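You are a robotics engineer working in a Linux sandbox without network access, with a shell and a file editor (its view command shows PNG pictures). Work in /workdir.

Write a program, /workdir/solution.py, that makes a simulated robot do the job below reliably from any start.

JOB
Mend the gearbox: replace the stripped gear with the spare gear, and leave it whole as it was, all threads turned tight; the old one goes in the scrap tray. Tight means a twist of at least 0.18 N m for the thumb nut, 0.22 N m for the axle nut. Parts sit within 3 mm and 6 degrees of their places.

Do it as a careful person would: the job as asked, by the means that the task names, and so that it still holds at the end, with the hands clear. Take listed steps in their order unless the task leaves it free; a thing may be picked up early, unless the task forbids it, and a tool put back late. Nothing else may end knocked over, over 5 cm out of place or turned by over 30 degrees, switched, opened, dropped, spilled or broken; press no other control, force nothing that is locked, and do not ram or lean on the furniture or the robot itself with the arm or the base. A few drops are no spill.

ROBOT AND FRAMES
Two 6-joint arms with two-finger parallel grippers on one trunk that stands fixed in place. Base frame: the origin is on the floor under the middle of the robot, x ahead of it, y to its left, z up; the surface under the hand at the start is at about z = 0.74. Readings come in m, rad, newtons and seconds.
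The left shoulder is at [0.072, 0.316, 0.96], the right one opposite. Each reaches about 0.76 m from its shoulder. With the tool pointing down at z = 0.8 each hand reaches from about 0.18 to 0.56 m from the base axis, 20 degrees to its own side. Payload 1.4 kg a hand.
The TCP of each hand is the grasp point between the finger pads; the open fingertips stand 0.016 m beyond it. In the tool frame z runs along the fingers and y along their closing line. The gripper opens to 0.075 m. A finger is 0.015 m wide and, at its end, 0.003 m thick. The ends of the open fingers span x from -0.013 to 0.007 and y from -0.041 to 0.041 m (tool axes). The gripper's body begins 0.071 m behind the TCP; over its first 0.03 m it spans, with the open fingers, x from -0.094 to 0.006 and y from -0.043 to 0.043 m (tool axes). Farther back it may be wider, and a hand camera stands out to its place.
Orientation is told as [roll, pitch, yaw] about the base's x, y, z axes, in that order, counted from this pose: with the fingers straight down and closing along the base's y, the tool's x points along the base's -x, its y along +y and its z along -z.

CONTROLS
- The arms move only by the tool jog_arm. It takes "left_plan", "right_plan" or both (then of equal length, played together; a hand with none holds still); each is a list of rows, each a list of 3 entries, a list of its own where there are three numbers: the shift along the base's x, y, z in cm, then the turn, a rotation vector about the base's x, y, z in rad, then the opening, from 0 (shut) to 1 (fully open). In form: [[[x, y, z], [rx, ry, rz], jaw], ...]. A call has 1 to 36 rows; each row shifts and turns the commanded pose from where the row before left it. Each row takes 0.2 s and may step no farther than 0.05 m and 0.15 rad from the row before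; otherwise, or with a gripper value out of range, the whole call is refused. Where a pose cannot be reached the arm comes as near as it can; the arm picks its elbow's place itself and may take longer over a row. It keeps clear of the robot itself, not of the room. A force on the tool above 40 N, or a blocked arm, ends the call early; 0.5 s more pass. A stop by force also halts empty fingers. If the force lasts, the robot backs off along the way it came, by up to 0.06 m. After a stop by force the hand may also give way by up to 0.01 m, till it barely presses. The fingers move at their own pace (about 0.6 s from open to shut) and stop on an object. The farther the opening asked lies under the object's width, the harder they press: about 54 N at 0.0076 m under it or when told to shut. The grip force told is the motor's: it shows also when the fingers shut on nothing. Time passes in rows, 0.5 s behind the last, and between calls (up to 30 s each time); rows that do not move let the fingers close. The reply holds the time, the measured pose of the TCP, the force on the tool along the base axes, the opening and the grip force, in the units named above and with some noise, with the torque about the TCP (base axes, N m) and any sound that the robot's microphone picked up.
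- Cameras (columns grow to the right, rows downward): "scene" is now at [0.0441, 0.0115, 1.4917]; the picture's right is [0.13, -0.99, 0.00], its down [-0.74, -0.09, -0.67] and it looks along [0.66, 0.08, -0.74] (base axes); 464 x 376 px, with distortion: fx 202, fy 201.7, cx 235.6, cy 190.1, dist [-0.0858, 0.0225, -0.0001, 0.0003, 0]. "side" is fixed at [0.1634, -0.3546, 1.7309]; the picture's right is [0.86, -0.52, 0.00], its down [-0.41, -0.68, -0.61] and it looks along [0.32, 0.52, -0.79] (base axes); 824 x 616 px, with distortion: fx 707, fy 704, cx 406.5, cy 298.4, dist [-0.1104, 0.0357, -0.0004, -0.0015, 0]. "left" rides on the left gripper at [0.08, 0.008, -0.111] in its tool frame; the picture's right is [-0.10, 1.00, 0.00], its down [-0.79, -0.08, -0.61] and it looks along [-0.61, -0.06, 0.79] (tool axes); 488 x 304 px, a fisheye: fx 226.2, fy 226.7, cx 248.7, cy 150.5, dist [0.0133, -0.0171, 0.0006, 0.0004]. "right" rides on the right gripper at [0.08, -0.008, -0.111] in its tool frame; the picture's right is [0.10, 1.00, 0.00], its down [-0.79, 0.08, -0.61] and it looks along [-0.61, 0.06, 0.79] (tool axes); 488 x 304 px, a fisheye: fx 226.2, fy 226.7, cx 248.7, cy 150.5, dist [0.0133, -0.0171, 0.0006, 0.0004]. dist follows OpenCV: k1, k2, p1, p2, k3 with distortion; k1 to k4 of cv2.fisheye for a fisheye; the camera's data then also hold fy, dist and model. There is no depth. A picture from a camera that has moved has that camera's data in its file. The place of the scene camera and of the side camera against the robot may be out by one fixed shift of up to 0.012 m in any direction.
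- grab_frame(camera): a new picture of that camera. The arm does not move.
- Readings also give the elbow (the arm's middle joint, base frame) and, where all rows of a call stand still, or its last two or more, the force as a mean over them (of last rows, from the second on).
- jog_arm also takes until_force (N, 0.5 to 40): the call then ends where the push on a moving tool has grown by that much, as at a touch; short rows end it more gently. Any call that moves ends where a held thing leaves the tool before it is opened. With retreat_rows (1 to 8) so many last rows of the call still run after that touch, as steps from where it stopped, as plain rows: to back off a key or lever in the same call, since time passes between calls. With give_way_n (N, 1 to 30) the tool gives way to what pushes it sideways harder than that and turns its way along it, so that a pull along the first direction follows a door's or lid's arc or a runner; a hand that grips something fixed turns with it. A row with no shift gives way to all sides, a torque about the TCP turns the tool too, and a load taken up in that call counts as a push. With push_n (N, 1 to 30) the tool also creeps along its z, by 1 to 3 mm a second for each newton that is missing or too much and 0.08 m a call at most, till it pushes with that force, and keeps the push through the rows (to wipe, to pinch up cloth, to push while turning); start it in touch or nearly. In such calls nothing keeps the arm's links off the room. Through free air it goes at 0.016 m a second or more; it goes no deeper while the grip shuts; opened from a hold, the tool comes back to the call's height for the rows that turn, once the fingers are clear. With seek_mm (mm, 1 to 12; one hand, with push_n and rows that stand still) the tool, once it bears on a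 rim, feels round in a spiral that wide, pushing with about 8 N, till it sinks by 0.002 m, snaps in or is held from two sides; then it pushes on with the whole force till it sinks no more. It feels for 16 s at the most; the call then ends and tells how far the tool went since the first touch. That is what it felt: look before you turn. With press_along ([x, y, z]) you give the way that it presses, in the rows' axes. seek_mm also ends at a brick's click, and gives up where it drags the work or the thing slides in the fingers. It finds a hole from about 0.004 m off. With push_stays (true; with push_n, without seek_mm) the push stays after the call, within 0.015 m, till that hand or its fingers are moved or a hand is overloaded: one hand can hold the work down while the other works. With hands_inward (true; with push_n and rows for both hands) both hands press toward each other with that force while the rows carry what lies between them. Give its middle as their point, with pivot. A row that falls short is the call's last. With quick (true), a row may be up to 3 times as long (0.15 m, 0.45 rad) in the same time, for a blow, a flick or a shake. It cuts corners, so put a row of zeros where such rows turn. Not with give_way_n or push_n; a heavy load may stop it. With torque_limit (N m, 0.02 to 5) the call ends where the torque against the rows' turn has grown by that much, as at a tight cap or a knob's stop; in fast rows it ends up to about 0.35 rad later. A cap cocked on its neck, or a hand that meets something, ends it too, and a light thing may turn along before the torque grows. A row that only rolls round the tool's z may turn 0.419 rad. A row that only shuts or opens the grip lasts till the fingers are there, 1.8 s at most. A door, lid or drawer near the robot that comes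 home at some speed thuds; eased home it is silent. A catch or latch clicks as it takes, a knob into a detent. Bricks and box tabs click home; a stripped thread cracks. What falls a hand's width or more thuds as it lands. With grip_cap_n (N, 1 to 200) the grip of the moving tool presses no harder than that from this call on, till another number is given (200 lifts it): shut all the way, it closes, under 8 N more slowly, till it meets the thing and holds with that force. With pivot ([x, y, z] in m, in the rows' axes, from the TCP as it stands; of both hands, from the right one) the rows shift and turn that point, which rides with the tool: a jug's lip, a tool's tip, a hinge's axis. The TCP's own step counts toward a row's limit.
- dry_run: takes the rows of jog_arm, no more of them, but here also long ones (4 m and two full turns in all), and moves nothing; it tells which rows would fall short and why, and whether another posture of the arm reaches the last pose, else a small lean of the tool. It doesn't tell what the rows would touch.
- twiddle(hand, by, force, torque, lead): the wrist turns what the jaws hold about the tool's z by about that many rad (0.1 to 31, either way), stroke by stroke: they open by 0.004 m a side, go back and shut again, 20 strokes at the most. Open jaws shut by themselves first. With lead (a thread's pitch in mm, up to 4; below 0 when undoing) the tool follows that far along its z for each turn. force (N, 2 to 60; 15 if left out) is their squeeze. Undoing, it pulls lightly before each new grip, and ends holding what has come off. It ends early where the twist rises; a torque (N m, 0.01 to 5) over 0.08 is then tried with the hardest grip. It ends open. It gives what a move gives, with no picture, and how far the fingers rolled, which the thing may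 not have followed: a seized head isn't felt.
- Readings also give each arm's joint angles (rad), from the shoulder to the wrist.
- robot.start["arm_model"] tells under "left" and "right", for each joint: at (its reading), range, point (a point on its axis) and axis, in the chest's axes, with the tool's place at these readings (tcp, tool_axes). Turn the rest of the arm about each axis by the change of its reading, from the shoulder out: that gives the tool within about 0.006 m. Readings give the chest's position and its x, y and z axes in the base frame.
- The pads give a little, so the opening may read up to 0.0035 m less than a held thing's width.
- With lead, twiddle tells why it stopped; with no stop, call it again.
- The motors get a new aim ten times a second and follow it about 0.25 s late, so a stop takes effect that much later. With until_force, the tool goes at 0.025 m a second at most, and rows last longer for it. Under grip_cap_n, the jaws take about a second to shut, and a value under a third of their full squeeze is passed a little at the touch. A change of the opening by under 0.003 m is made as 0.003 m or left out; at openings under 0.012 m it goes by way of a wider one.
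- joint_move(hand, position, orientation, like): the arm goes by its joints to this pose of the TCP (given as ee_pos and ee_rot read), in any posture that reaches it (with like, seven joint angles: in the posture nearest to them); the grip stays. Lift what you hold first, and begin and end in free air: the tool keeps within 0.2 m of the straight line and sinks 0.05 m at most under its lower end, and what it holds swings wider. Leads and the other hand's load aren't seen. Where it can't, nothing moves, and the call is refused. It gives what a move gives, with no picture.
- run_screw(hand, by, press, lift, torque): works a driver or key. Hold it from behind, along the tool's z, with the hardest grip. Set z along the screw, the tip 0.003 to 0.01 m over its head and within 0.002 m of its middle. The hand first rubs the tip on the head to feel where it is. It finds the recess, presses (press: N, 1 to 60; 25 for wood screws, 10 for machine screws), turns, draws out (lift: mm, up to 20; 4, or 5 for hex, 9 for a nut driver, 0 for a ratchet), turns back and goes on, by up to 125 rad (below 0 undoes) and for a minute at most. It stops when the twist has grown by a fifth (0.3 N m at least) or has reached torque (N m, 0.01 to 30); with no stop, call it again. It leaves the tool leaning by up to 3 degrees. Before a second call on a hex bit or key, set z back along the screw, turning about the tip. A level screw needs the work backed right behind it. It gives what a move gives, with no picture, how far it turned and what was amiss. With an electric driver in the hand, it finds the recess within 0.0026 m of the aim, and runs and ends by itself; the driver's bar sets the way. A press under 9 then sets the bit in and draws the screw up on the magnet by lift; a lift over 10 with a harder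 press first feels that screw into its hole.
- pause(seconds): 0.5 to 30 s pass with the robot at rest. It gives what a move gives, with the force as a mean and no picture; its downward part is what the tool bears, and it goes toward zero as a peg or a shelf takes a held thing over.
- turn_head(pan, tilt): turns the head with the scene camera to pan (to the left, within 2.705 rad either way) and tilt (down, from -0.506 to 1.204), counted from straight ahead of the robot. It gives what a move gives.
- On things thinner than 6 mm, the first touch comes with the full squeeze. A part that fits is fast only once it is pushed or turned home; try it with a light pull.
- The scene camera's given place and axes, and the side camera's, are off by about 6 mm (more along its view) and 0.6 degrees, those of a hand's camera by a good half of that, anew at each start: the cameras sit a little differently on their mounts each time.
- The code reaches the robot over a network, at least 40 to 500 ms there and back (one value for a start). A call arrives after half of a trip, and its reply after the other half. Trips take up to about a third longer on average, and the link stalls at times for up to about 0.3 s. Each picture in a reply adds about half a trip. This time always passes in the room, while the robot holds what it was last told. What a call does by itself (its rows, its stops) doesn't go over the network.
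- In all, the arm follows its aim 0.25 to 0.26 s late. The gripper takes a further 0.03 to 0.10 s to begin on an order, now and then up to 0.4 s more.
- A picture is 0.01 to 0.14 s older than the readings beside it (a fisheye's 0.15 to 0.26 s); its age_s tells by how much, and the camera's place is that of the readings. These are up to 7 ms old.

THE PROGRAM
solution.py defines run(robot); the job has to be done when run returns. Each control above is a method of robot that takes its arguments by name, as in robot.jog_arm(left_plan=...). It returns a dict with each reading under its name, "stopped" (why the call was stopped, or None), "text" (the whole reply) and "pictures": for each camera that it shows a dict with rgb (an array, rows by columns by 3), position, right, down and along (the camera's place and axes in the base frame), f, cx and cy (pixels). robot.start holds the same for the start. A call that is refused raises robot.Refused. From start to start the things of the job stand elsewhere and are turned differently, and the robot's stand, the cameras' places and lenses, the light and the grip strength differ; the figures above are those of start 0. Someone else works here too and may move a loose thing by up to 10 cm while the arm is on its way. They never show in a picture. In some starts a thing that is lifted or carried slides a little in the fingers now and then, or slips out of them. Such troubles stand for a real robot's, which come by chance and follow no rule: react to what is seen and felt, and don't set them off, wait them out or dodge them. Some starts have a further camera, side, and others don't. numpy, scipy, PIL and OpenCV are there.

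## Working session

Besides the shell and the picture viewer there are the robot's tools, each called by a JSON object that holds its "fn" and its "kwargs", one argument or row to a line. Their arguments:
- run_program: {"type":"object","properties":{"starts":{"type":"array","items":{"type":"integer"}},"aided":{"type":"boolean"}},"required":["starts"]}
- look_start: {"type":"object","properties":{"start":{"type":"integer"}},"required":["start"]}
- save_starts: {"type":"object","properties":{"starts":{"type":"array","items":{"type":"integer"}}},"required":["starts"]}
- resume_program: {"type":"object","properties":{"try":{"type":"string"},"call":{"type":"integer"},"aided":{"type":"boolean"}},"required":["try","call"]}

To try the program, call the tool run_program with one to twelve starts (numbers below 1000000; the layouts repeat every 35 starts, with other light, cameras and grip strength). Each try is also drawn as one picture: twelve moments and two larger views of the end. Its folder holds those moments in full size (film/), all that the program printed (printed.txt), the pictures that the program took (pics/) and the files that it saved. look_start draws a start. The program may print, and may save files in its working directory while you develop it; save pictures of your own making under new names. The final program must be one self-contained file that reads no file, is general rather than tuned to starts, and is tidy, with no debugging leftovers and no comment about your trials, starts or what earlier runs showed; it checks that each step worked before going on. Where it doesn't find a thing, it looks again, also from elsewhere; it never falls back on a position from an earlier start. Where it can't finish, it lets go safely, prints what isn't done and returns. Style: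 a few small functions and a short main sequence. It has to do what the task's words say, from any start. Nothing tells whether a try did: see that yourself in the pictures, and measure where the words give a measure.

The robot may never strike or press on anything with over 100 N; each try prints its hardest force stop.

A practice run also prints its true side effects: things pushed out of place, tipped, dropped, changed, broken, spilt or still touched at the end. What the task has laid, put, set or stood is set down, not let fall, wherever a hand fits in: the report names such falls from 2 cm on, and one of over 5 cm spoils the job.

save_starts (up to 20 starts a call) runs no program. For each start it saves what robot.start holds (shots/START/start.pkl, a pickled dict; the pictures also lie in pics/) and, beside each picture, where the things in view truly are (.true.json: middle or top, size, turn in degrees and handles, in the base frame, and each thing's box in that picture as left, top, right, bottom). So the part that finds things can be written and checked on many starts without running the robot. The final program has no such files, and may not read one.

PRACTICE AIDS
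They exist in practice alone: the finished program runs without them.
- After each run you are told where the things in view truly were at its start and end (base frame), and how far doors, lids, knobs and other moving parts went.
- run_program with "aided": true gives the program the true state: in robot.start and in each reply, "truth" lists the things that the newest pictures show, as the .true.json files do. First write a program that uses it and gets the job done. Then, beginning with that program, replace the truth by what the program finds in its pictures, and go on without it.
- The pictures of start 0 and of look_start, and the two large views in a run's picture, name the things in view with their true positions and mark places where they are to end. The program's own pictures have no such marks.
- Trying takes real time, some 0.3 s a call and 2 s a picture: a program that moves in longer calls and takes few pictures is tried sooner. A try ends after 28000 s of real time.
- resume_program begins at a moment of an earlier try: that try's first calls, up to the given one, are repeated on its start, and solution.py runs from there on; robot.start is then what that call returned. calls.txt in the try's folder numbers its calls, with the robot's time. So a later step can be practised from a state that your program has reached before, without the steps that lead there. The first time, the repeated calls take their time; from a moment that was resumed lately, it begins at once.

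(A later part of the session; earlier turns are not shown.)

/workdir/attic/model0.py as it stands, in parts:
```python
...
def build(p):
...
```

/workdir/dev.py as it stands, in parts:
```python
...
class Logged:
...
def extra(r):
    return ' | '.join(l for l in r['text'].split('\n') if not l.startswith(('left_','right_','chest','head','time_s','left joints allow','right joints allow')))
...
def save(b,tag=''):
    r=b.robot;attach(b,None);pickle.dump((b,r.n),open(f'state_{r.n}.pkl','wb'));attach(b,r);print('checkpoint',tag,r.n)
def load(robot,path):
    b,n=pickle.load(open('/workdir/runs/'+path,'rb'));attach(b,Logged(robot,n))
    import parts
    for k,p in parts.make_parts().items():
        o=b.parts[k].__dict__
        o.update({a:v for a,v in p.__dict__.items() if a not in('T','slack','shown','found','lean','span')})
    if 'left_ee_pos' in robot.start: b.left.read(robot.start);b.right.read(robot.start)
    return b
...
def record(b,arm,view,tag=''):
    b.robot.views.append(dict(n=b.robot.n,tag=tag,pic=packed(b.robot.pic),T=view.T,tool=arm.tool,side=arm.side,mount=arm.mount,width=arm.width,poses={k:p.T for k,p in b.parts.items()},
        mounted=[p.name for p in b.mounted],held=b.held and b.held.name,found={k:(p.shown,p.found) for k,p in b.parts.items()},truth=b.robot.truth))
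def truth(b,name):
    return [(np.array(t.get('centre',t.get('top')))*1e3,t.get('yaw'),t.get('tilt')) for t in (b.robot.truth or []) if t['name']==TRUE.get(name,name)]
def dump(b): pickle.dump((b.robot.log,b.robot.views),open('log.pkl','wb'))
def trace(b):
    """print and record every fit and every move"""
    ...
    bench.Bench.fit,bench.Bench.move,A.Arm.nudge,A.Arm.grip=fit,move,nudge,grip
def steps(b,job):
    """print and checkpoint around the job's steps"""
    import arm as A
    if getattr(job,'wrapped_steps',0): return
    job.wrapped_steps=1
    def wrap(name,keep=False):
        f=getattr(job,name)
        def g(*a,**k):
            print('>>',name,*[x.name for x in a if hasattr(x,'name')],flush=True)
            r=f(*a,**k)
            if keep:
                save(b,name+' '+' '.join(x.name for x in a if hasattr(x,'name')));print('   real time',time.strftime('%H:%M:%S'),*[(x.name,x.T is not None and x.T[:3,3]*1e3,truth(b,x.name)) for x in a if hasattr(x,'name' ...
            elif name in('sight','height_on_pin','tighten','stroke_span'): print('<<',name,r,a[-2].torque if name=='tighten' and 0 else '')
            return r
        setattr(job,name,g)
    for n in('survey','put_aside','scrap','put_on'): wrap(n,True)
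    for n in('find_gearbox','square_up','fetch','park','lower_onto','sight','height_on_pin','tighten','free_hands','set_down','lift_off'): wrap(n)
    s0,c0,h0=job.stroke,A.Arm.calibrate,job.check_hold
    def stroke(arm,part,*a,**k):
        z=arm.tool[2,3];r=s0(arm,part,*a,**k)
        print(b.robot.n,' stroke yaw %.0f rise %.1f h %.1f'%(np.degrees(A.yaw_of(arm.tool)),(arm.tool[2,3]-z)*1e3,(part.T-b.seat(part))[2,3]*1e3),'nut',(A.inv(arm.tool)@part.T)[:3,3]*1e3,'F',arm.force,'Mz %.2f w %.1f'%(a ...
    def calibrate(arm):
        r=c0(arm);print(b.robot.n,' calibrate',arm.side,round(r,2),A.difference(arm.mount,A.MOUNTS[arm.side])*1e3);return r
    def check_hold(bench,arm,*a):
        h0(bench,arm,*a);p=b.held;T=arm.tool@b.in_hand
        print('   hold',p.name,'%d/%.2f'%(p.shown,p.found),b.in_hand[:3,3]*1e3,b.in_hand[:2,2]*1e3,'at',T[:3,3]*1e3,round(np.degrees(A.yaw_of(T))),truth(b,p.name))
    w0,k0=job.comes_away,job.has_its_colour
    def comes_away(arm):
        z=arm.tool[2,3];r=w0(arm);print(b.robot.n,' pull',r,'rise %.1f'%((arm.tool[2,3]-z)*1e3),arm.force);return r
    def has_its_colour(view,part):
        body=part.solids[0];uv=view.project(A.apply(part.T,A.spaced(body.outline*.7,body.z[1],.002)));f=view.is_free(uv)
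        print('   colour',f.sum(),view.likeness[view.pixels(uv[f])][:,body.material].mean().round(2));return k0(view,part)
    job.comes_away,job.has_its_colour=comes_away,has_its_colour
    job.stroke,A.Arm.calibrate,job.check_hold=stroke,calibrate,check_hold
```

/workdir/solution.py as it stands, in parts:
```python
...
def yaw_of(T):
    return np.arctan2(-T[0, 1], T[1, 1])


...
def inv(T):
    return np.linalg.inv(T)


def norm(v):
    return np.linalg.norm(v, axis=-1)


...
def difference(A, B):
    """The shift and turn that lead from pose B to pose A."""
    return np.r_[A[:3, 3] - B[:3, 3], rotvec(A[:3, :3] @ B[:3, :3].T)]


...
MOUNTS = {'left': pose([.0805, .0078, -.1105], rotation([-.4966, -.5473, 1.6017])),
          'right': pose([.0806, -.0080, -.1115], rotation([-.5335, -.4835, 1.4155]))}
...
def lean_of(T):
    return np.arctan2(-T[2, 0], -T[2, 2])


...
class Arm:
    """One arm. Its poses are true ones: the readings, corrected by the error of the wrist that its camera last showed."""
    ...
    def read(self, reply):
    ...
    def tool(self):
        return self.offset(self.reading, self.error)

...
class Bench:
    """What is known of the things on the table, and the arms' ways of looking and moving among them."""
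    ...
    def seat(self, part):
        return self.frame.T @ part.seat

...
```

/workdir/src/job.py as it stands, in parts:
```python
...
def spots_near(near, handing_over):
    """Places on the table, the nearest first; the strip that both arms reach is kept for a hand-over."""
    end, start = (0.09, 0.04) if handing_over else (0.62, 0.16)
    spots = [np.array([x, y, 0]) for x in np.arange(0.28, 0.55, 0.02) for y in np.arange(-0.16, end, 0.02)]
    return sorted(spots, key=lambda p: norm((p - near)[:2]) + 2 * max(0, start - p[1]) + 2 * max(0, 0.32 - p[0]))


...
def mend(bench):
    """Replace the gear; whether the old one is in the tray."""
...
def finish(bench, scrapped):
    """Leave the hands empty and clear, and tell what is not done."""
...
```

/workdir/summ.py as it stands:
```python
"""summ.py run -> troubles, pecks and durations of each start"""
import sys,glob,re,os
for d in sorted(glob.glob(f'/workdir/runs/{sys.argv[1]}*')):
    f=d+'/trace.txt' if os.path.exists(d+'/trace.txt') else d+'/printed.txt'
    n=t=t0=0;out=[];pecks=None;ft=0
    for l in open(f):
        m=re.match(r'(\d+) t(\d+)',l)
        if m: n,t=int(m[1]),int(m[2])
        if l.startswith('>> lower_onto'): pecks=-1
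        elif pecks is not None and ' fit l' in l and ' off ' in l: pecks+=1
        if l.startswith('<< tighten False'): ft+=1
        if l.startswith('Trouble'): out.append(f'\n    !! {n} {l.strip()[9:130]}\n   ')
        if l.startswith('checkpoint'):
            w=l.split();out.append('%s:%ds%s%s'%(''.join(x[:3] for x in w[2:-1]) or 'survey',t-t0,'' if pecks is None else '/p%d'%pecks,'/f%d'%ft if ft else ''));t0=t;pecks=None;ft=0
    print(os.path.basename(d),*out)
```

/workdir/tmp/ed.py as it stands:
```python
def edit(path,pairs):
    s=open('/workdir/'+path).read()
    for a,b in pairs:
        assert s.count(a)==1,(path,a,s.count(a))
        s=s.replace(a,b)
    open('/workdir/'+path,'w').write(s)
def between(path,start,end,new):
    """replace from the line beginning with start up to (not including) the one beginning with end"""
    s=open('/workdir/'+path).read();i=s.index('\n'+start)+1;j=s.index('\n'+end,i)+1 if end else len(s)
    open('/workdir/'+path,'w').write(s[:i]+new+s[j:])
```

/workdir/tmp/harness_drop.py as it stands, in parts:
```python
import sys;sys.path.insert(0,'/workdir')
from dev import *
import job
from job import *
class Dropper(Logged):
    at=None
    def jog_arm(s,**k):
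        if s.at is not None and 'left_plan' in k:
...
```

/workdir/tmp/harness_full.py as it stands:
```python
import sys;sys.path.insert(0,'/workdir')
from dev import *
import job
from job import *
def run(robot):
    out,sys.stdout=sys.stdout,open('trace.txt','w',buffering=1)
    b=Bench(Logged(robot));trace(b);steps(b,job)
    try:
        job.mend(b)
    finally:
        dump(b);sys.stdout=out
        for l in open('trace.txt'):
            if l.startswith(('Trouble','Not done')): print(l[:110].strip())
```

```bash
cd /workdir; cp dev.py attic/dev_032.py; python3 - <<'E'
s=open('dev.py').read()
s=s.replace("if a not in('T','slack','shown','found','lean','span')","if a not in('T','slack','shown','found','lean','span','upset')")
i=s.index('def steps(b,job):')
s=s[:i]+'''def steps(b,job):
    """print and checkpoint around the job's steps"""
    import arm as A,bench as B
    if getattr(job,'wrapped_steps',0): return
    job.wrapped_steps=1
    def show(r):
        if isinstance(r,job.Grasp): return '%s %s yaw %.0f lean %.0f w %.0f %s'%(r.arm.side,r.tool[:3,3]*1e3,np.degrees(A.yaw_of(r.tool)),np.degrees(A.lean_of(r.tool)),r.width*1e3,r.as_wished)
        if isinstance(r,np.ndarray) and r.shape==(4,4): return '%s up %s yaw %.0f'%(r[:3,3]*1e3,r[:3,2].round(2)*100,np.degrees(A.yaw_of(r)))
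        return r
    def wrap(name,keep=False,result=False):
        f=getattr(job,name)
        def g(*a,**k):
            ps=[x for x in a if hasattr(x,'name')]
            if not result or name in('inspect',): print('>>',name,*[x.name for x in ps],flush=True)
            c=time.process_time();r=f(*a,**k);c=time.process_time()-c
            if keep:
                save(b,name+' '+' '.join(x.name for x in ps));print('   real time',time.strftime('%H:%M:%S'),*[(x.name,x.T is not None and x.T[:3,3]*1e3,truth(b,x.name)) for x in ps])
            elif result: print('<<',name,show(r),'cpu %.1f'%c if c>1 else '',*([show(ps[0].T),truth(b,ps[0].name)] if name in('inspect','is_in_tray') else []),flush=True)
            if name in('is_bare','is_in_tray','inspect'): b.robot.views[-1]['tag']+=' %s %s'%(name,r)
            return r
        setattr(job,name,g)
    for n in('survey','put_aside','scrap','put_on'): wrap(n,True)
    for n in('find_gearbox','square_up','fetch','park','pecks','free_hands','lift_off','note_turn','withdraw','stray_poses','upright_poses'): wrap(n)
    for n in('sight','height_on_pin','tighten','inspect','makeshift','is_bare','is_in_tray','set_down','free_spot','hover_over'): wrap(n,result=True)
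    s0,c0,h0,o0=job.stroke,A.Arm.calibrate,B.Bench.check_hold,B.Bench.overview
    def stroke(bench,part,*a,**k):
        arm=bench.left;z=arm.tool[2,3];r=s0(bench,part,*a,**k)
        print(b.robot.n,' stroke yaw %.0f rise %.1f h %.1f'%(np.degrees(A.yaw_of(arm.tool)),(arm.tool[2,3]-z)*1e3,(part.T-b.seat(part))[2,3]*1e3),'nut',(A.inv(arm.tool)@part.T)[:3,3]*1e3,'F',arm.force,'Mz %.2f w %.1f'%(arm.torque[2],arm.width*1e3),extra(b.robot.last)[:70],[(float(t[0][2]),t[1]) for t in truth(b,part.name) if A.norm(t[0][:2]/1e3-part.T[:2,3])<.02]);return r
    def calibrate(arm):
        r=c0(arm);print(b.robot.n,' calibrate',arm.side,round(r,2),A.difference(arm.mount,A.MOUNTS[arm.side])*1e3);return r
    def check_hold(bench,arm,*a):
        v=h0(bench,arm,*a);p=b.held;T=arm.tool@b.in_hand
        b.robot.views.pop();record(b,arm,v,p.name)
        d=A.difference(T,b.seat(p))*1e3
        print('   hold',p.name,'%d/%.2f'%(p.shown,p.found),b.in_hand[:3,3]*1e3,b.in_hand[:2,2]*1e3,*(('off',d) if A.norm(d[:2])<15 else ('at',T[:3,3]*1e3)),round(np.degrees(A.yaw_of(T))),truth(b,p.name));return v
    def overview(bench):
        v=o0(bench);record(b,b.left,v,'scene');b.robot.views[-1]['side']='scene';return v
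    w0=job.comes_away
    def comes_away(arm):
        z=arm.tool[2,3];r=w0(arm);print(b.robot.n,' pull',r,'rise %.1f'%((arm.tool[2,3]-z)*1e3),arm.force);return r
    job.comes_away,job.stroke,A.Arm.calibrate,B.Bench.check_hold,B.Bench.overview=comes_away,stroke,calibrate,check_hold,overview
def harness(b,job,main):
    out,sys.stdout=sys.stdout,open('trace.txt','w',buffering=1)
    trace(b);steps(b,job)
    try: main()
    finally:
        dump(b);sys.stdout=out
        for l in open('trace.txt'):
            if l.startswith(('Trouble','Not done','For now')): print(l[:110].strip())
'''
open('dev.py','w').write(s)
open('tmp/harness_full.py','w').write('''import sys;sys.path.insert(0,'/workdir')
from dev import *
import job
def run(robot):
    b=job.Bench(Logged(robot))
    harness(b,job,lambda:job.finish(b,job.mend(b)))
''')
s=open('summ.py').read()
s=s.replace("'>> lower_onto'","'>> pecks'").replace("elif pecks is not None and ' fit l' in l and ' off ' in l","elif pecks is not None and l.startswith('   hold') and ' off ' in l").replace("if l.startswith('Trouble')","if l.startswith(('Trouble','For now','Not done'))")
open('summ.py','w').write(s)
E
cat ov.py tmp/harness_drop.py tmp/tplan.py; cp solution.py attic/solution_032.py
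```

```text
"""python3 ov.py run scale cols tags|numbers [crop] -> tmp/a.png pictures with the model's edges"""
import sys,pickle;sys.path.insert(0,'/workdir/src')
from bench import *
import glob,importlib.util
spec=importlib.util.spec_from_file_location('mont','/workdir/mont.py');M=importlib.util.module_from_spec(spec);spec.loader.exec_module(M)
class Fake:
    def __init__(s,pic): s.pic=dict(pic,rgb=cv2.imdecode(pic['rgb'],1)[...,::-1]) if pic['rgb'].ndim<3 else pic
    def grab_frame(s,camera): return {'pictures':{camera:s.pic}}
def view_of(r):
    a=Arm.__new__(Arm);a.robot=Fake(r['pic']);a.side=r['side'];a.mount=r['mount'];a.width=r['width']
    a.__class__=type('A',(Arm,),{'tool':r['tool']});return a.view()
def parts_of(r):
    P=make_parts()
    for k,T in r['poses'].items(): P[k].T=T
    return P
def overlay(view,parts,scale=2,crop=None,dots=True):
    im=(255*np.clip(view.rgb[...,::-1]/235,0,1)**.7).astype(np.uint8);im=cv2.resize(im,None,fx=scale,fy=scale,interpolation=cv2.INTER_CUBIC)
    if dots:
        fr=cv2.resize(view.free,None,fx=scale,fy=scale,interpolation=cv2.INTER_NEAREST);im[cv2.morphologyEx(fr,cv2.MORPH_GRADIENT,np.ones((2,2)))>0]=(255,0,255)
        X,n,sides,weight,_=visible_edges(view,parts,[])
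        if len(X):
            w,t=match(*find_edges(view,X,n,sides,2),np.zeros(len(X)),.6)
            for p,ww in zip(view.project(X),w): cv2.circle(im,tuple(np.round(((p+.5)*scale-.5)*16).astype(int)),12,(0,255,0) if ww>.5 else (0,0,255) if ww<.2 else (0,160,255),-1,cv2.LINE_AA,4)
    if crop: im=im[int(crop[1]*scale):int(crop[3]*scale),int(crop[0]*scale):int(crop[2]*scale)]
    return im
if __name__=='__main__':
    log,views=pickle.load(open(glob.glob(f'runs/{sys.argv[1]}*/log.pkl')[0],'rb'))
    sel=sys.argv[4].split(',');views=[r for r in views if r['tag'] in sel or str(r['n']) in sel or sel==['all'] or any('-' in s and s[0].isdigit() and int(s.split('-')[0])<=r['n']<=int(s.split('-')[1]) for s in sel)]
    crop=(134,30,364,240) if 'crop' in sys.argv else None
    M.mont([overlay(view_of(r),[p for p in parts_of(r).values() if p.T is not None],float(sys.argv[2]),crop,'plain' not in sys.argv) for r in views],'tmp/a.png',int(sys.argv[3]),1,labels=[f"{r['n']} {r['tag']}" for r in views])
import sys;sys.path.insert(0,'/workdir')
from dev import *
import job
from job import *
class Dropper(Logged):
    at=None
    def jog_arm(s,**k):
        if s.at is not None and 'left_plan' in k:
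            rows=[list(r) for r in k['left_plan']];left=0
            for r in rows:
                if s.at is not None:
                    s.at-=np.hypot(*r[0][:2])/100
                    if s.at<0: s.at=None;left=4
                if left: r[2]=s.open;left-=1
            k['left_plan']=rows
        return Logged.__getattr__(s,'jog_arm')(**k)
def true_of(b,part,taken):
    c=[t for t in (b.robot.truth or []) if t['name']==TRUE.get(part.name,part.name)]
    if 'thumb' in part.name: c=[t for t in c if all(norm(np.array(t['centre'][:2])-p[:2])>.008 for p in taken)]
    return c[0] if c else None
def run(robot):
    out,sys.stdout=sys.stdout,open('trace.txt','w',buffering=1)
    b=Bench(Dropper(robot));trace(b);steps(b,job);rng=np.random.default_rng(int(abs(robot.start['left_ee_pos'][0])*1e6));res=[];scenes=[]
    try:
        job.survey(b);arm=b.left
        for n in('axle nut','spacer','wheel','near thumb nut','far thumb nut','bridge','output gear','stripped gear'):
            p=b.parts[n];taken=[q.T[:3,3] for q in b.parts.values() if 'thumb' in q.name and q is not p and q.T is not None]
            try:
                job.take_off(b,p);at=rng.uniform(.005,.11)
                if n in('wheel','bridge') and rng.random()<.5: job.park(b,arm,arm);continue
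                b.robot.at,b.robot.open=at,p.opening/OPEN
                try: job.park(b,arm,arm,p.lean)
                except Slipped: pass
                b.robot.at=None
                if p.T is not None: continue
                arm.opening=OPEN;n0=b.robot.n;t=None
                for x,y,z,yaw,lean in((-.04,-.04,.2,0,.15),(.03,-.08,.22,1.5,.15),(-.12,-.15,.22,-.5,.15),(-.17,-.03,.13,0,.3),(-.15,.05,.22,.8,.15)):
                    b.travel(arm,hand_pose(b.frame.T[:3,3]+[x,y,z],yaw,lean));b.look(arm);t=true_of(b,p,taken) or t
                b.robot.grab_frame(camera='scene');scenes.append((b.robot.n,packed(b.robot.pic)));t=true_of(b,p,taken) or t
                if t:
                    c=np.array(t['centre']);H=height_map(b.standing(),.008)
                    if arm.shortfall(hand_pose(c+[0,0,.07],arm.chain.bearing(c),.35))<.02 and c[0]>.22:
                        for off,lean in((0,.35),(1.3,0)):
                            T=hand_pose([*c[:2],t['foot_top_z'][1]+.045],arm.chain.bearing(c)+off,lean);X=apply(T,hand_points(OPEN))
                            b.travel(arm,raised(T,max(0,(heights_under(H,X)-X[:,2]).max()+.015)));b.look(arm)
                    p.T=upright([*c[:2],t['foot_top_z'][0]])
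                res.append(dict(name=n,at=at,first=n0,last=b.robot.n,truth=t,axle=b.frame.T[:3,3]))
                print('Drop',n,'%.0f'%(at*1e3),t and (((np.array(t['centre'])-b.frame.T[:3,3])*1e3).round().tolist(),t['tilt']))
            except (Failed,robot.Refused) as e:
                print('Trouble',n,e);b.robot.at=None
                try: job.free_hands(b)
                except Failed: break
    finally:
        dump(b);pickle.dump((res,scenes),open('drops.pkl','wb'));sys.stdout=out
        for l in open('trace.txt'):
            if l.startswith(('Trouble','Drop')): print(l[:110].strip())
import sys;sys.path.insert(0,'/workdir/src')
from job import *
import pickle,json,glob,time
class Rb:
    n=0
    def dry_run(s,**k): Rb.n+=1;return {'text':'every row is in reach'}
def things(s):
    T={}
    for f in glob.glob(f'/workdir/shots/{s}/pics/*.true.json'):
        for t in json.load(open(f))['things']:
            T.setdefault(t['name'],t)
    return T
def setup(s):
    r=Rb();r.start=pickle.load(open(f'/workdir/shots/{s}/start.pkl','rb'));b=Bench(r);P=b.parts;T=things(s)
    c=lambda t:t.get('centre',t.get('top'))
    b.frame.T=upright([*c(T['drive wheel'])[:2],.74])
    for p in P.values(): p.T=b.seat(p)
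    if 'spare gear' in T: P['spare gear'].T=upright([*c(T['spare gear'])[:2],.74])
    else: P['spare gear'].T=None
    P['tray'].T=upright([*c(T['scrap tray'])[:2],.74],np.radians(T['scrap tray']['yaw']))
    for n in ORDER+['stripped gear']: plan_hold(b,P[n])
    return b
D=lambda a:int(round(np.degrees(a)))
def pic(b,s):
    im=height_map(b.standing(),0.002);im=np.clip((im-.74)*2500+50*(im>.741),0,255).astype(np.uint8)[80:380,170:700][::-1,::-1].copy();cv2.putText(im,str(s),(5,20),0,.7,255,2);return np.pad(im,1,constant_values=128)
def put(b,p,arm,tool,na,nl):
    near=b.reserved.pop(p,p).T[:3,3];T=free_spot(b,p,inv(tool)@p.T,arm,near,na,nl);p.upset=not is_upright(T);p.T=T if p.upset else upright([*T[:2,3],.74],yaw_of(T))
if __name__=='__main__':
  ims=[]
  for s in (list(map(int,sys.argv[1:])) or range(35)):
    t0=time.time();out=[];Rb.n=0;b=setup(s);P=b.parts
    try:
        for n in('wheel','bridge','output gear'): reserve_spot(b,P[n])
        for n in ORDER[:0:-1]:
            p=P[n];out.append('%d:%d..%d'%tuple(map(D,(p.lean,*p.span))) if p.pitch else str(D(p.lean)))
            put(b,p,b.left,grasp_pose(p,p.T[:3,3],p.span[1],p.lean),b.left,p.lean)
        p=P['stripped gear'];out.append(str(D(p.lean)))
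        arm,yaw,lean=way_into_tray(b,p,raised(P['tray'].T,.004));out.append(f'tray {arm.side} {D(yaw)} lean {D(lean)}')
        if arm is not b.left or abs(lean-p.lean)>.2: put(b,p,b.left,grasp_pose(p,p.T[:3,3],p.span[1],p.lean),arm,lean);out.append(str(p.T[:2,3].round(2)))
        ims.append(pic(b,s));p.T=raised(P['tray'].T,.004)
        for n in ORDER:
            p=P[n]
            if p.T is None: out.append('no spare');continue
            g=choose_grasp(b,p,b.left,p.lean)
            if g is None: out.append(n+' NO GRASP');continue
            if not g.as_wished:
                out.append(f'{n} relay {g.arm.side} {D(yaw_of(g.tool))} lean {D(lean_of(g.tool))} w{g.width*1e3:.0f}');put(b,p,g.arm,g.tool,b.left,p.lean);out.append(str(p.T[:2,3].round(2)))
            p.T=b.seat(p)
    except Failed as e:
        out.append('FAILED '+str(e));ims.append(pic(b,s))
    print(s,b.frame.T[:2,3],'%.0fs dry%d'%(time.time()-t0,Rb.n),*out,flush=True)
  while len(ims)%5: ims.append(ims[0]*0)
  cv2.imwrite('/workdir/tmp/a.png',cv2.resize(np.vstack([np.hstack(ims[i:i+5]) for i in range(0,len(ims),5)]),None,fx=.55,fy=.55,interpolation=cv2.INTER_AREA))
```

View /workdir/tmp/a.png

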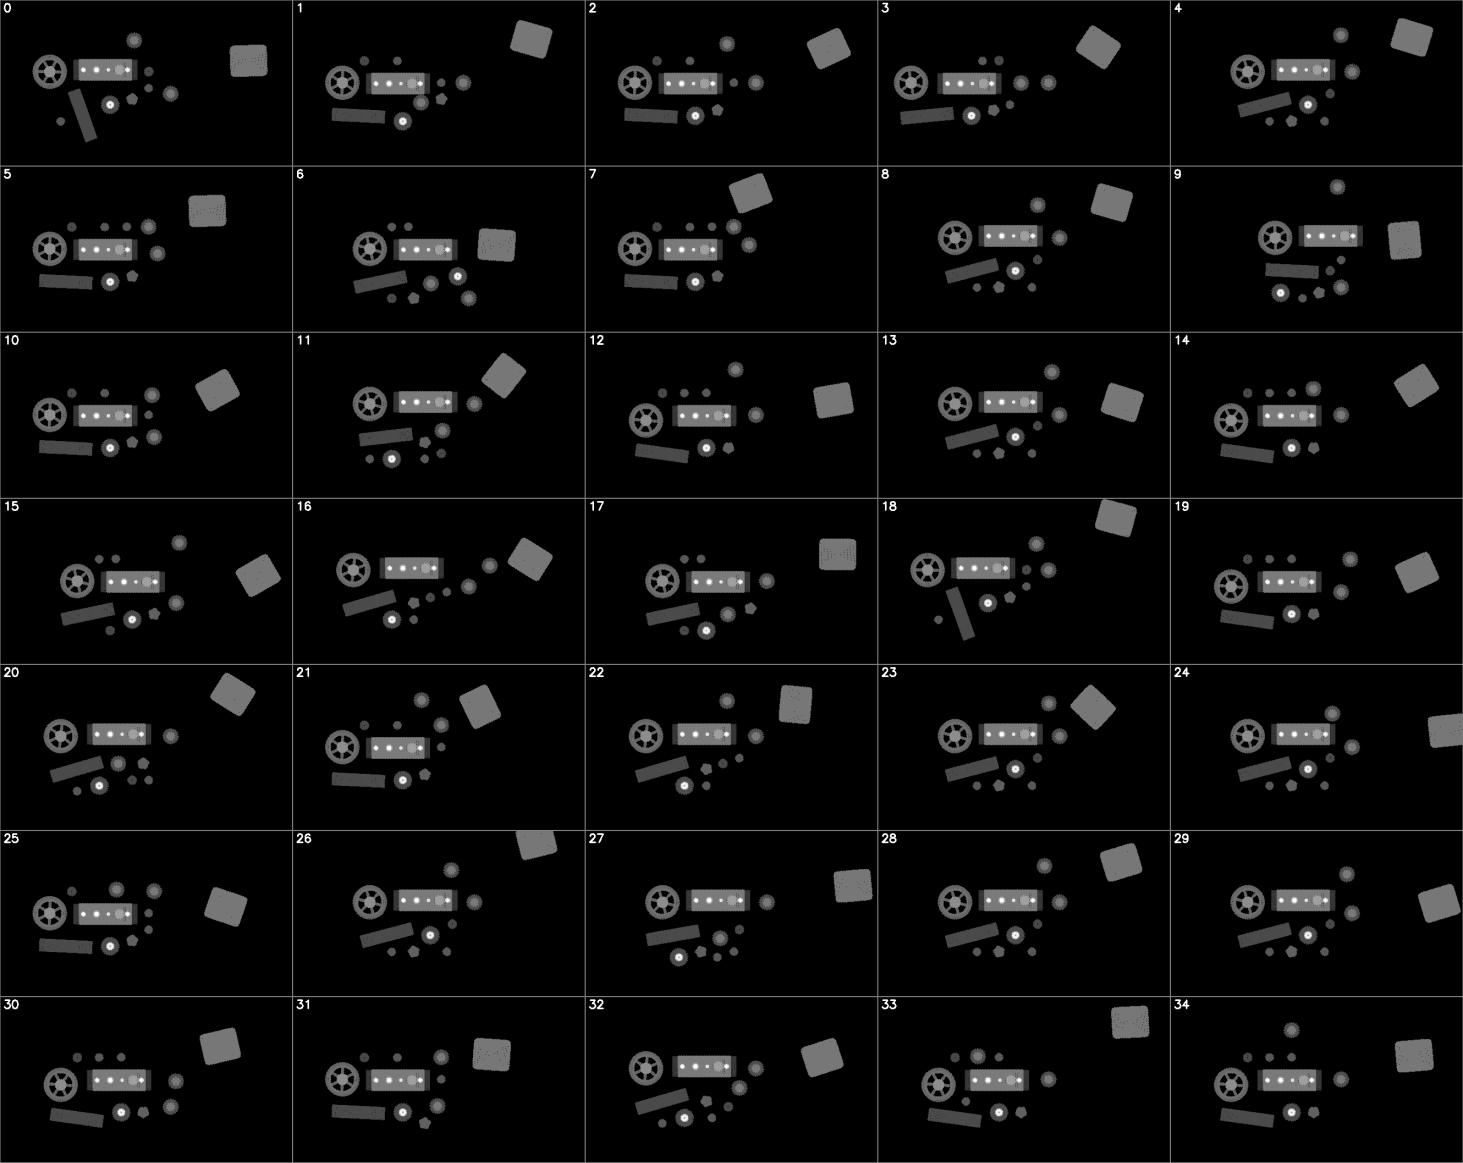

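```bash
cd /workdir; cat tmp/fake.py; ls tmp/*.py; df -h . | tail -1; du -sh runs
```

```text
"""a bench rebuilt from a recorded view"""
import sys,pickle,glob;sys.path.insert(0,'/workdir/src');sys.path.insert(0,'/workdir')
from job import *
np.set_printoptions(precision=1,suppress=True,linewidth=220)
START=pickle.load(open('/workdir/shots/0/start.pkl','rb'))
class Fake:
    start=START
    def grab_frame(s,camera): return {'pictures':{camera:s.pic}}
def load(run):
    log,views=pickle.load(open(glob.glob(f'/workdir/runs/{run}*/log.pkl')[0],'rb'))
    return {e[0]:e for e in map(pickle.loads,log)},views
def bench_at(log,r,parked=True):
    rob=Fake();rob.pic=dict(r['pic'],rgb=cv2.imdecode(r['pic']['rgb'],1)[...,::-1]);b=Bench(rob)
    last=[log[k][3] for k in sorted(log) if k<r['n'] and 'left_ee_pos' in log[k][3]][-1]
    for a in(b.left,b.right): a.read(last)
    arm=getattr(b,r['side']);arm.mount=r['mount'];arm.correct(r['tool'])
    for k,T in r['poses'].items(): b.parts[k].T=T
    b.mounted=[b.parts[k] for k in r['mounted']]
    if r['held']:
        b.held,b.holder=b.parts[r['held']],arm;b.in_hand=inv(arm.tool)@b.held.T
    if parked: b.parked=[p for p in b.standing() if p not in b.mounted and p.name not in('tray','spare gear','stripped gear') and abs(p.T[2,3]-.74)<.001]
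    return b,arm
tmp/bias.py
tmp/bias2.py
tmp/built.py
tmp/d2.py
tmp/drift.py
tmp/drops.py
tmp/e1.py
tmp/ed.py
tmp/edge.py
tmp/elbows.py
tmp/events.py
tmp/fake.py
tmp/fric.py
tmp/fric2.py
tmp/fric3.py
tmp/harness_drop.py
tmp/harness_full.py
tmp/hex.py
tmp/jq.py
tmp/lie.py
tmp/lie2.py
tmp/lie3.py
tmp/lie4.py
tmp/miss_elbow.py
tmp/play.py
tmp/play2.py
tmp/play3.py
tmp/replay.py
tmp/replay2.py
tmp/replay3.py
tmp/replay4.py
tmp/t96.py
tmp/t96b.py
tmp/tcal.py
tmp/tclear.py
tmp/terr.py
tmp/terr2.py
tmp/tfind.py
tmp/tinfo.py
tmp/tlean.py
tmp/tlie.py
tmp/tlie2.py
tmp/tplan.py
tmp/treach.py
tmp/tspan.py
tmp/tstray.py
tmp/tturn.py
/dev/vda        252G  3.8G   78G   5% /
2.1G	runs
```

```bash
cd /workdir; cat > tmp/lint.py <<'E'
"""undefined globals, unused definitions and long lines of the built program"""
import sys,dis,builtins,subprocess,re,ast
subprocess.run(['python3','/workdir/build.py','/workdir/tmp/built.py'])
src=open('/workdir/tmp/built.py').read();code=compile(src,'built','exec');g={};exec(code,g)
def walk(c):
    yield c
    for k in c.co_consts:
        if hasattr(k,'co_code'): yield from walk(k)
attrs=set()
for c in walk(code):
    for i in dis.get_instructions(c):
        if i.opname=='LOAD_GLOBAL' and i.argval not in g and not hasattr(builtins,i.argval): print('undefined',i.argval,'in',c.co_name)
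tree=ast.parse(src)
names=[n.id for n in ast.walk(tree) if isinstance(n,ast.Name) and isinstance(n.ctx,ast.Load)]+[n.attr for n in ast.walk(tree) if isinstance(n,ast.Attribute) and isinstance(n.ctx,ast.Load)]
for k in g:
    if k not in names and not k.startswith('__') and k!='run': print('unused',k)
for n in ast.walk(tree):
    if isinstance(n,ast.FunctionDef):
        if n.name not in names and n.name not in('run','__init__'): print('unused def',n.name)
        used={m.id for m in ast.walk(n) if isinstance(m,ast.Name) and isinstance(m.ctx,ast.Load)}
        for a in n.args.args:
            if a.arg not in used and a.arg!='self': print('unused arg',n.name,a.arg)
        for m in ast.walk(n):
            if isinstance(m,ast.Name) and isinstance(m.ctx,ast.Store) and m.id not in used and m.id!='_': print('unused local',n.name,m.id)
    if isinstance(n,ast.Attribute) and isinstance(n.ctx,ast.Store) and n.attr not in names: print('unused attr',n.attr)
for i,l in enumerate(src.split('\n')):
    if len(l)>120: print('long',i+1,len(l),l.strip()[:60])
E
python3 tmp/lint.py
cd tmp; python3 - <<'E'
from ed import *
edit('../src/job.py',[("2 * max(0, start - p[1]) + 2 * max(0, 0.32 - p[0]))","2 * max(0, start - p[1]) + 2 * max(0, abs(p[0] - 0.4) - 0.08))")])
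E
cd ..; cp tmp/harness_full.py solution.py
```

```text
1866 lines
long 452 123 """Places, on the table or on other things, where the pictur
long 484 121 """Fit a part to each picture in turn, beginning at T; its s
long 693 122 """One arm. Its poses are true ones: the readings, corrected
long 1381 124 if (grasp_yaw(bench, next_arm, next_lean, part, upright([*T[Traceback (most recent call last):
  File "<stdin>", line 2, in <module>
  File "/workdir/tmp/ed.py", line 2, in edit
    s=open('/workdir/'+path).read()
      ~~~~^^^^^^^^^^^^^^^^^^
FileNotFoundError: [Errno 2] No such file or directory: '/workdir/../src/job.py'
```

```bash
cd /workdir/tmp; cat ed.py; python3 - <<'E'
from ed import *
edit('src/job.py',[("2 * max(0, start - p[1]) + 2 * max(0, 0.32 - p[0]))","2 * max(0, start - p[1]) + 2 * max(0, abs(p[0] - 0.4) - 0.08))")])
E
cd ..; python3 tmp/tplan.py 1 2 9 17 34
```

```text
def edit(path,pairs):
    s=open('/workdir/'+path).read()
    for a,b in pairs:
        assert s.count(a)==1,(path,a,s.count(a))
        s=s.replace(a,b)
    open('/workdir/'+path,'w').write(s)
def between(path,start,end,new):
    """replace from the line beginning with start up to (not including) the one beginning with end"""
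    s=open('/workdir/'+path).read();i=s.index('\n'+start)+1;j=s.index('\n'+end,i)+1 if end else len(s)
    open('/workdir/'+path,'w').write(s[:i]+new+s[j:])
1 [0.457 0.35 ] 2s dry1 10:-105..115 0 0 10:-100..100 10:40..115 0 0 0 tray right 2 lean 30 [0.46 0.08]
2 [0.457 0.35 ] 1s dry1 10:-105..115 0 0 10:-100..100 10:40..115 0 0 0 tray right 7 lean 42 [0.46 0.08] spare gear relay left 0 lean 28 w27 [0.5 0.1]
9 [0.507 0.15 ] 2s dry6 10:-115..80 0 0 15:-80..20 10:40..100 0 0 10 tray left -31 lean 42 [0.34 0.04] spare gear relay left -45 lean 52 w27 [0.34 0.04]
17 [0.457 0.25 ] 1s dry9 10:-115..105 0 0 10:-100..90 10:40..110 0 0 0 tray right 89 lean 0 [0.4  0.02]
34 [0.457 0.3  ] 1s dry1 10:-110..110 0 0 10:-100..95 10:40..115 0 0 0 tray right -85 lean 30 [0.46 0.08] spare gear relay left 0 lean 28 w27 [0.48 0.08]
```

{"fn": "run_program", "kwargs": {
  "starts": [110,111,115,117,44,103],
  "aided": true
}}

```text
start 110: the program ran to its end; ended at 2425 s after 916 calls; force stops 0; side effects: none; picture: runs/033_start110/film.png
truly, at the start (base frame, m): spare gear middle [0.443, 0.128, 0.754], turned -30.0 degrees; output gear middle [0.457, 0.35, 0.827], turned -90.0 degrees; drive wheel middle [0.457, 0.35, 0.854], turned -90.0 degrees; bearing bridge middle [0.457, 0.317, 0.809], turned -90.0 degrees; spacer middle [0.457, 0.35, 0.877], turned -90.0 degrees; thumb nut middle [0.457, 0.237, 0.821], turned -90.0 degrees; axle nut middle [0.457, 0.35, 0.891], turned -90.0 degrees; stripped gear middle [0.457, 0.307, 0.786], turned -90.0 degrees; scrap tray top [0.598, -0.053, 0.744], turned -88.0 degrees; scrap tray middle [0.598, -0.053, 0.754], turned -88.0 degrees
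truly, at the end (base frame, m): spare gear middle [0.457, 0.307, 0.786], turned -54.0 degrees; output gear middle [0.457, 0.35, 0.827], turned -90.0 degrees; drive wheel middle [0.457, 0.35, 0.854], turned -90.0 degrees; bearing bridge middle [0.457, 0.317, 0.809], turned -90.0 degrees; spacer middle [0.457, 0.35, 0.877], turned -90.0 degrees; thumb nut middle [0.457, 0.237, 0.821], turned -72.0 degrees; axle nut middle [0.457, 0.35, 0.891], turned -125.0 degrees; stripped gear middle [0.606, -0.053, 0.758], turned -90.0 degrees; scrap tray top [0.598, -0.053, 0.744], turned -88.0 degrees

start 111: the program ran to its end; ended at 2364 s after 1003 calls; force stops 0; side effects: none; picture: runs/033_start111/film.png
truly, at the start (base frame, m): spare gear middle [0.334, 0.198, 0.754], turned 144.0 degrees; output gear middle [0.457, 0.25, 0.827], turned -90.0 degrees; drive wheel middle [0.457, 0.25, 0.854], turned -90.0 degrees; bearing bridge middle [0.457, 0.217, 0.809], turned -90.0 degrees; spacer middle [0.457, 0.25, 0.877], turned -90.0 degrees; thumb nut middle [0.457, 0.298, 0.821], turned -90.0 degrees; thumb nut middle [0.457, 0.137, 0.821], turned -90.0 degrees; axle nut middle [0.457, 0.25, 0.891], turned -90.0 degrees; stripped gear middle [0.457, 0.207, 0.786], turned -90.0 degrees; scrap tray top [0.474, -0.041, 0.744], turned 86.0 degrees; scrap tray middle [0.474, -0.041, 0.754], turned 86.0 degrees
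truly, at the end (base frame, m): spare gear middle [0.457, 0.207, 0.786], turned 125.0 degrees; output gear middle [0.457, 0.25, 0.827], turned -89.0 degrees; drive wheel middle [0.457, 0.25, 0.854], turned 31.0 degrees; bearing bridge middle [0.457, 0.218, 0.809], turned -90.0 degrees; spacer middle [0.457, 0.25, 0.877], turned -90.0 degrees; thumb nut middle [0.457, 0.137, 0.821], turned 7.0 degrees; axle nut middle [0.457, 0.25, 0.891], turned 11.0 degrees; stripped gear middle [0.475, -0.041, 0.758], turned -22.0 degrees; scrap tray top [0.474, -0.041, 0.744], turned 86.0 degrees; scrap tray middle [0.474, -0.041, 0.754], turned 86.0 degrees
Trouble: the left arm was stopped: out of reach.
Trouble: the left arm was stopped: out of reach.
Trouble: the wheel left the fingers.

start 115: the program ran to its end; ended at 2294 s after 990 calls; force stops 0; side effects: none; picture: runs/033_start115/film.png
truly, at the start (base frame, m): spare gear middle [0.532, 0.148, 0.754], turned -83.0 degrees; output gear middle [0.457, 0.35, 0.827], turned -90.0 degrees; drive wheel middle [0.457, 0.35, 0.854], turned -90.0 degrees; bearing bridge middle [0.457, 0.317, 0.809], turned -90.0 degrees; spacer middle [0.457, 0.35, 0.877], turned -90.0 degrees; thumb nut middle [0.457, 0.398, 0.821], turned -90.0 degrees; thumb nut middle [0.457, 0.237, 0.821], turned -90.0 degrees; axle nut middle [0.457, 0.35, 0.891], turned -90.0 degrees; stripped gear middle [0.457, 0.307, 0.786], turned -90.0 degrees; scrap tray top [0.55, -0.09, 0.744], turned -61.0 degrees; scrap tray middle [0.55, -0.09, 0.754], turned -61.0 degrees
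truly, at the end (base frame, m): spare gear middle [0.457, 0.307, 0.786], turned -55.0 degrees; output gear middle [0.457, 0.35, 0.827], turned -90.0 degrees; drive wheel middle [0.457, 0.35, 0.854], turned -90.0 degrees; bearing bridge middle [0.458, 0.318, 0.809], turned -90.0 degrees; spacer middle [0.457, 0.35, 0.877], turned -90.0 degrees; thumb nut middle [0.457, 0.398, 0.821], turned -29.0 degrees; thumb nut middle [0.457, 0.237, 0.821], turned 86.0 degrees; axle nut middle [0.457, 0.35, 0.891], turned -128.0 degrees; stripped gear middle [0.551, -0.087, 0.758], turned -22.0 degrees; scrap tray top [0.55, -0.09, 0.744], turned -61.0 degrees; scrap tray middle [0.55, -0.09, 0.754], turned -61.0 degrees
Trouble: the fingers missed the stripped gear.
Trouble: the near thumb nut left the fingers.

start 117: the program ran to its end; ended at 2829 s after 1286 calls; force stops 0; side effects: none; picture: runs/033_start117/film.png
truly, at the start (base frame, m): spare gear middle [0.625, 0.154, 0.754], turned 139.0 degrees; output gear middle [0.457, 0.3, 0.827], turned -90.0 degrees; drive wheel middle [0.457, 0.3, 0.854], turned -90.0 degrees; bearing bridge middle [0.457, 0.267, 0.809], turned -90.0 degrees; spacer middle [0.457, 0.3, 0.877], turned -90.0 degrees; thumb nut middle [0.457, 0.348, 0.821], turned -90.0 degrees; thumb nut middle [0.457, 0.187, 0.821], turned -90.0 degrees; axle nut middle [0.457, 0.3, 0.891], turned -90.0 degrees; stripped gear middle [0.457, 0.257, 0.786], turned -90.0 degrees; scrap tray top [0.513, -0.202, 0.744], turned -80.0 degrees; scrap tray middle [0.513, -0.202, 0.754], turned -80.0 degrees; leaflet middle [0.847, 0.231, 0.873], turned -89.0 degrees
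truly, at the end (base frame, m): spare gear middle [0.457, 0.257, 0.786], turned 17.0 degrees; output gear middle [0.457, 0.3, 0.827], turned -90.0 degrees; drive wheel middle [0.458, 0.3, 0.854], turned -30.0 degrees; bearing bridge middle [0.458, 0.267, 0.809], turned -90.0 degrees; spacer middle [0.457, 0.3, 0.877], turned -148.0 degrees; thumb nut middle [0.457, 0.348, 0.821], turned -116.0 degrees; thumb nut middle [0.457, 0.187, 0.821], turned 137.0 degrees; axle nut middle [0.457, 0.3, 0.891], turned -132.0 degrees; stripped gear middle [0.517, -0.203, 0.758], turned 63.0 degrees; scrap tray top [0.513, -0.202, 0.744], turned -80.0 degrees; scrap tray middle [0.513, -0.202, 0.754], turned -80.0 degrees
Trouble: the wheel left the fingers.
Trouble: the bridge left the fingers.
Trouble: the near thumb nut left the fingers.

start 44: the program ran to its end; ended at 3103 s after 1144 calls; force stops 0; side effects: none; picture: runs/033_start44/film.png
truly, at the start (base frame, m): spare gear middle [0.685, 0.093, 0.754], turned 82.0 degrees; output gear middle [0.507, 0.15, 0.827], turned -90.0 degrees; drive wheel middle [0.507, 0.15, 0.854], turned -90.0 degrees; bearing bridge middle [0.507, 0.117, 0.809], turned -90.0 degrees; spacer middle [0.507, 0.15, 0.877], turned -90.0 degrees; thumb nut middle [0.507, 0.198, 0.821], turned -90.0 degrees; thumb nut middle [0.507, 0.037, 0.821], turned -90.0 degrees; axle nut middle [0.507, 0.15, 0.891], turned -90.0 degrees; stripped gear middle [0.507, 0.107, 0.786], turned -90.0 degrees; scrap tray top [0.491, -0.151, 0.744], turned -175.0 degrees; scrap tray middle [0.491, -0.151, 0.754], turned -175.0 degrees
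truly, at the end (base frame, m): spare gear middle [0.507, 0.107, 0.786], turned 125.0 degrees; output gear middle [0.507, 0.15, 0.827], turned -89.0 degrees; drive wheel middle [0.507, 0.15, 0.854], turned -90.0 degrees; bearing bridge middle [0.508, 0.117, 0.809], turned -90.0 degrees; spacer middle [0.507, 0.15, 0.877], turned -89.0 degrees; thumb nut middle [0.507, 0.198, 0.821], turned -46.0 degrees; thumb nut middle [0.507, 0.037, 0.821], turned -53.0 degrees; axle nut middle [0.507, 0.15, 0.891], turned -6.0 degrees; stripped gear middle [0.492, -0.153, 0.758], turned -67.0 degrees; scrap tray top [0.491, -0.151, 0.744], turned -175.0 degrees; scrap tray middle [0.491, -0.151, 0.754], turned -175.0 degrees

start 103: the program ran to its end; ended at 2470 s after 1045 calls; force stops 0; side effects: none; picture: runs/033_start103/film.png
truly, at the start (base frame, m): spare gear middle [0.544, 0.337, 0.754], turned 65.0 degrees; output gear middle [0.457, 0.3, 0.827], turned -90.0 degrees; drive wheel middle [0.457, 0.3, 0.854], turned -90.0 degrees; bearing bridge middle [0.457, 0.267, 0.809], turned -90.0 degrees; spacer middle [0.457, 0.3, 0.877], turned -90.0 degrees; thumb nut middle [0.457, 0.348, 0.821], turned -90.0 degrees; thumb nut middle [0.457, 0.187, 0.821], turned -90.0 degrees; axle nut middle [0.457, 0.3, 0.891], turned -90.0 degrees; stripped gear middle [0.457, 0.257, 0.786], turned -90.0 degrees; scrap tray top [0.668, -0.217, 0.744], turned -87.0 degrees; scrap tray middle [0.668, -0.217, 0.754], turned -87.0 degrees; leaflet middle [0.779, 0.17, 0.873], turned -99.0 degrees
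truly, at the end (base frame, m): spare gear middle [0.457, 0.257, 0.786], turned 89.0 degrees; output gear middle [0.457, 0.3, 0.827], turned -43.0 degrees; drive wheel middle [0.457, 0.3, 0.854], turned -105.0 degrees; bearing bridge middle [0.456, 0.267, 0.809], turned -90.0 degrees; spacer middle [0.457, 0.3, 0.877], turned -62.0 degrees; thumb nut middle [0.457, 0.187, 0.821], turned -71.0 degrees; axle nut middle [0.457, 0.3, 0.891], turned -124.0 degrees; stripped gear middle [0.672, -0.211, 0.758], turned -53.0 degrees; scrap tray top [0.668, -0.217, 0.744], turned -87.0 degrees; scrap tray middle [0.668, -0.217, 0.754], turned -87.0 degrees
Trouble: something is in the way of the fingers.
```

```bash
cd /workdir; mkdir -p attic/src_033; cp src/*.py attic/src_033/; python3 summ.py 033; cat runs/033_start111/printed.txt | head -30
```

```text
033_start103 survey:63s axlnut:237s spa:35s whe:36s neathunut:223s farthunut:328s bri:44s outgea:37s strgea:89s spagea:100s/p1 outgea:73s/p2 bri:99s/p6 farthunut:358s/p1 neathunut:254s/p1 whe:140s/p10 spa:44s/p1 
    !! 934 something is in the way of the fingers.
    axlnut:299s/p1
033_start110 survey:54s axlnut:247s spa:41s whe:40s neathunut:238s farthunut:366s bri:48s outgea:41s strgea:95s spagea:62s/p1 outgea:65s/p1 bri:63s/p1 farthunut:385s/p1 neathunut:290s/p2 whe:58s/p1 spa:43s/p1 axlnut:277s/p1
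033_start111 survey:48s 
    !! 102 the left arm was stopped: out of reach.
    
    !! 110 the left arm was stopped: out of reach.
    axlnut:305s spa:36s whe:40s neathunut:231s farthunut:324s bri:45s outgea:37s strgea:77s spagea:48s/p1 outgea:56s/p1 bri:58s/p1 farthunut:339s/p1 neathunut:269s/p2 
    !! 808 the wheel left the fingers.
    whe:113s/p1 spa:66s/p4 axlnut:261s/p1
033_start115 survey:48s axlnut:226s spa:36s whe:35s neathunut:219s farthunut:326s bri:44s outgea:36s 
    !! 407 the fingers missed the stripped gear.
    strgea:124s spagea:82s/p1 outgea:57s/p1 bri:59s/p1 farthunut:344s/p1 
    !! 730 the near thumb nut left the fingers.
    neathunut:285s/p1 whe:49s/p1 spa:50s/p2 axlnut:264s/p1/f1
033_start117 survey:54s axlnut:240s spa:44s 
    !! 130 the wheel left the fingers.
    whe:70s neathunut:240s farthunut:364s 
    !! 382 the bridge left the fingers.
    bri:68s outgea:39s strgea:252s spagea:109s/p1 outgea:109s/p6 bri:78s/p3 farthunut:377s/p1 
    !! 999 the near thumb nut left the fingers.
    neathunut:324s/p1 whe:109s/p6 spa:48s/p1 axlnut:293s/p2/f1
033_start44 survey:61s axlnut:283s spa:42s whe:48s neathunut:300s farthunut:486s bri:46s outgea:51s strgea:104s spagea:118s/p1 outgea:74s/p1 bri:77s/p2 farthunut:502s/p1 neathunut:313s/p1 whe:67s/p2 spa:51s/p1 axlnut:469s/p7/f1
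Trouble: the left arm was stopped: out of reach.
Trouble: the left arm was stopped: out of reach.
Trouble: the wheel left the fingers.
```

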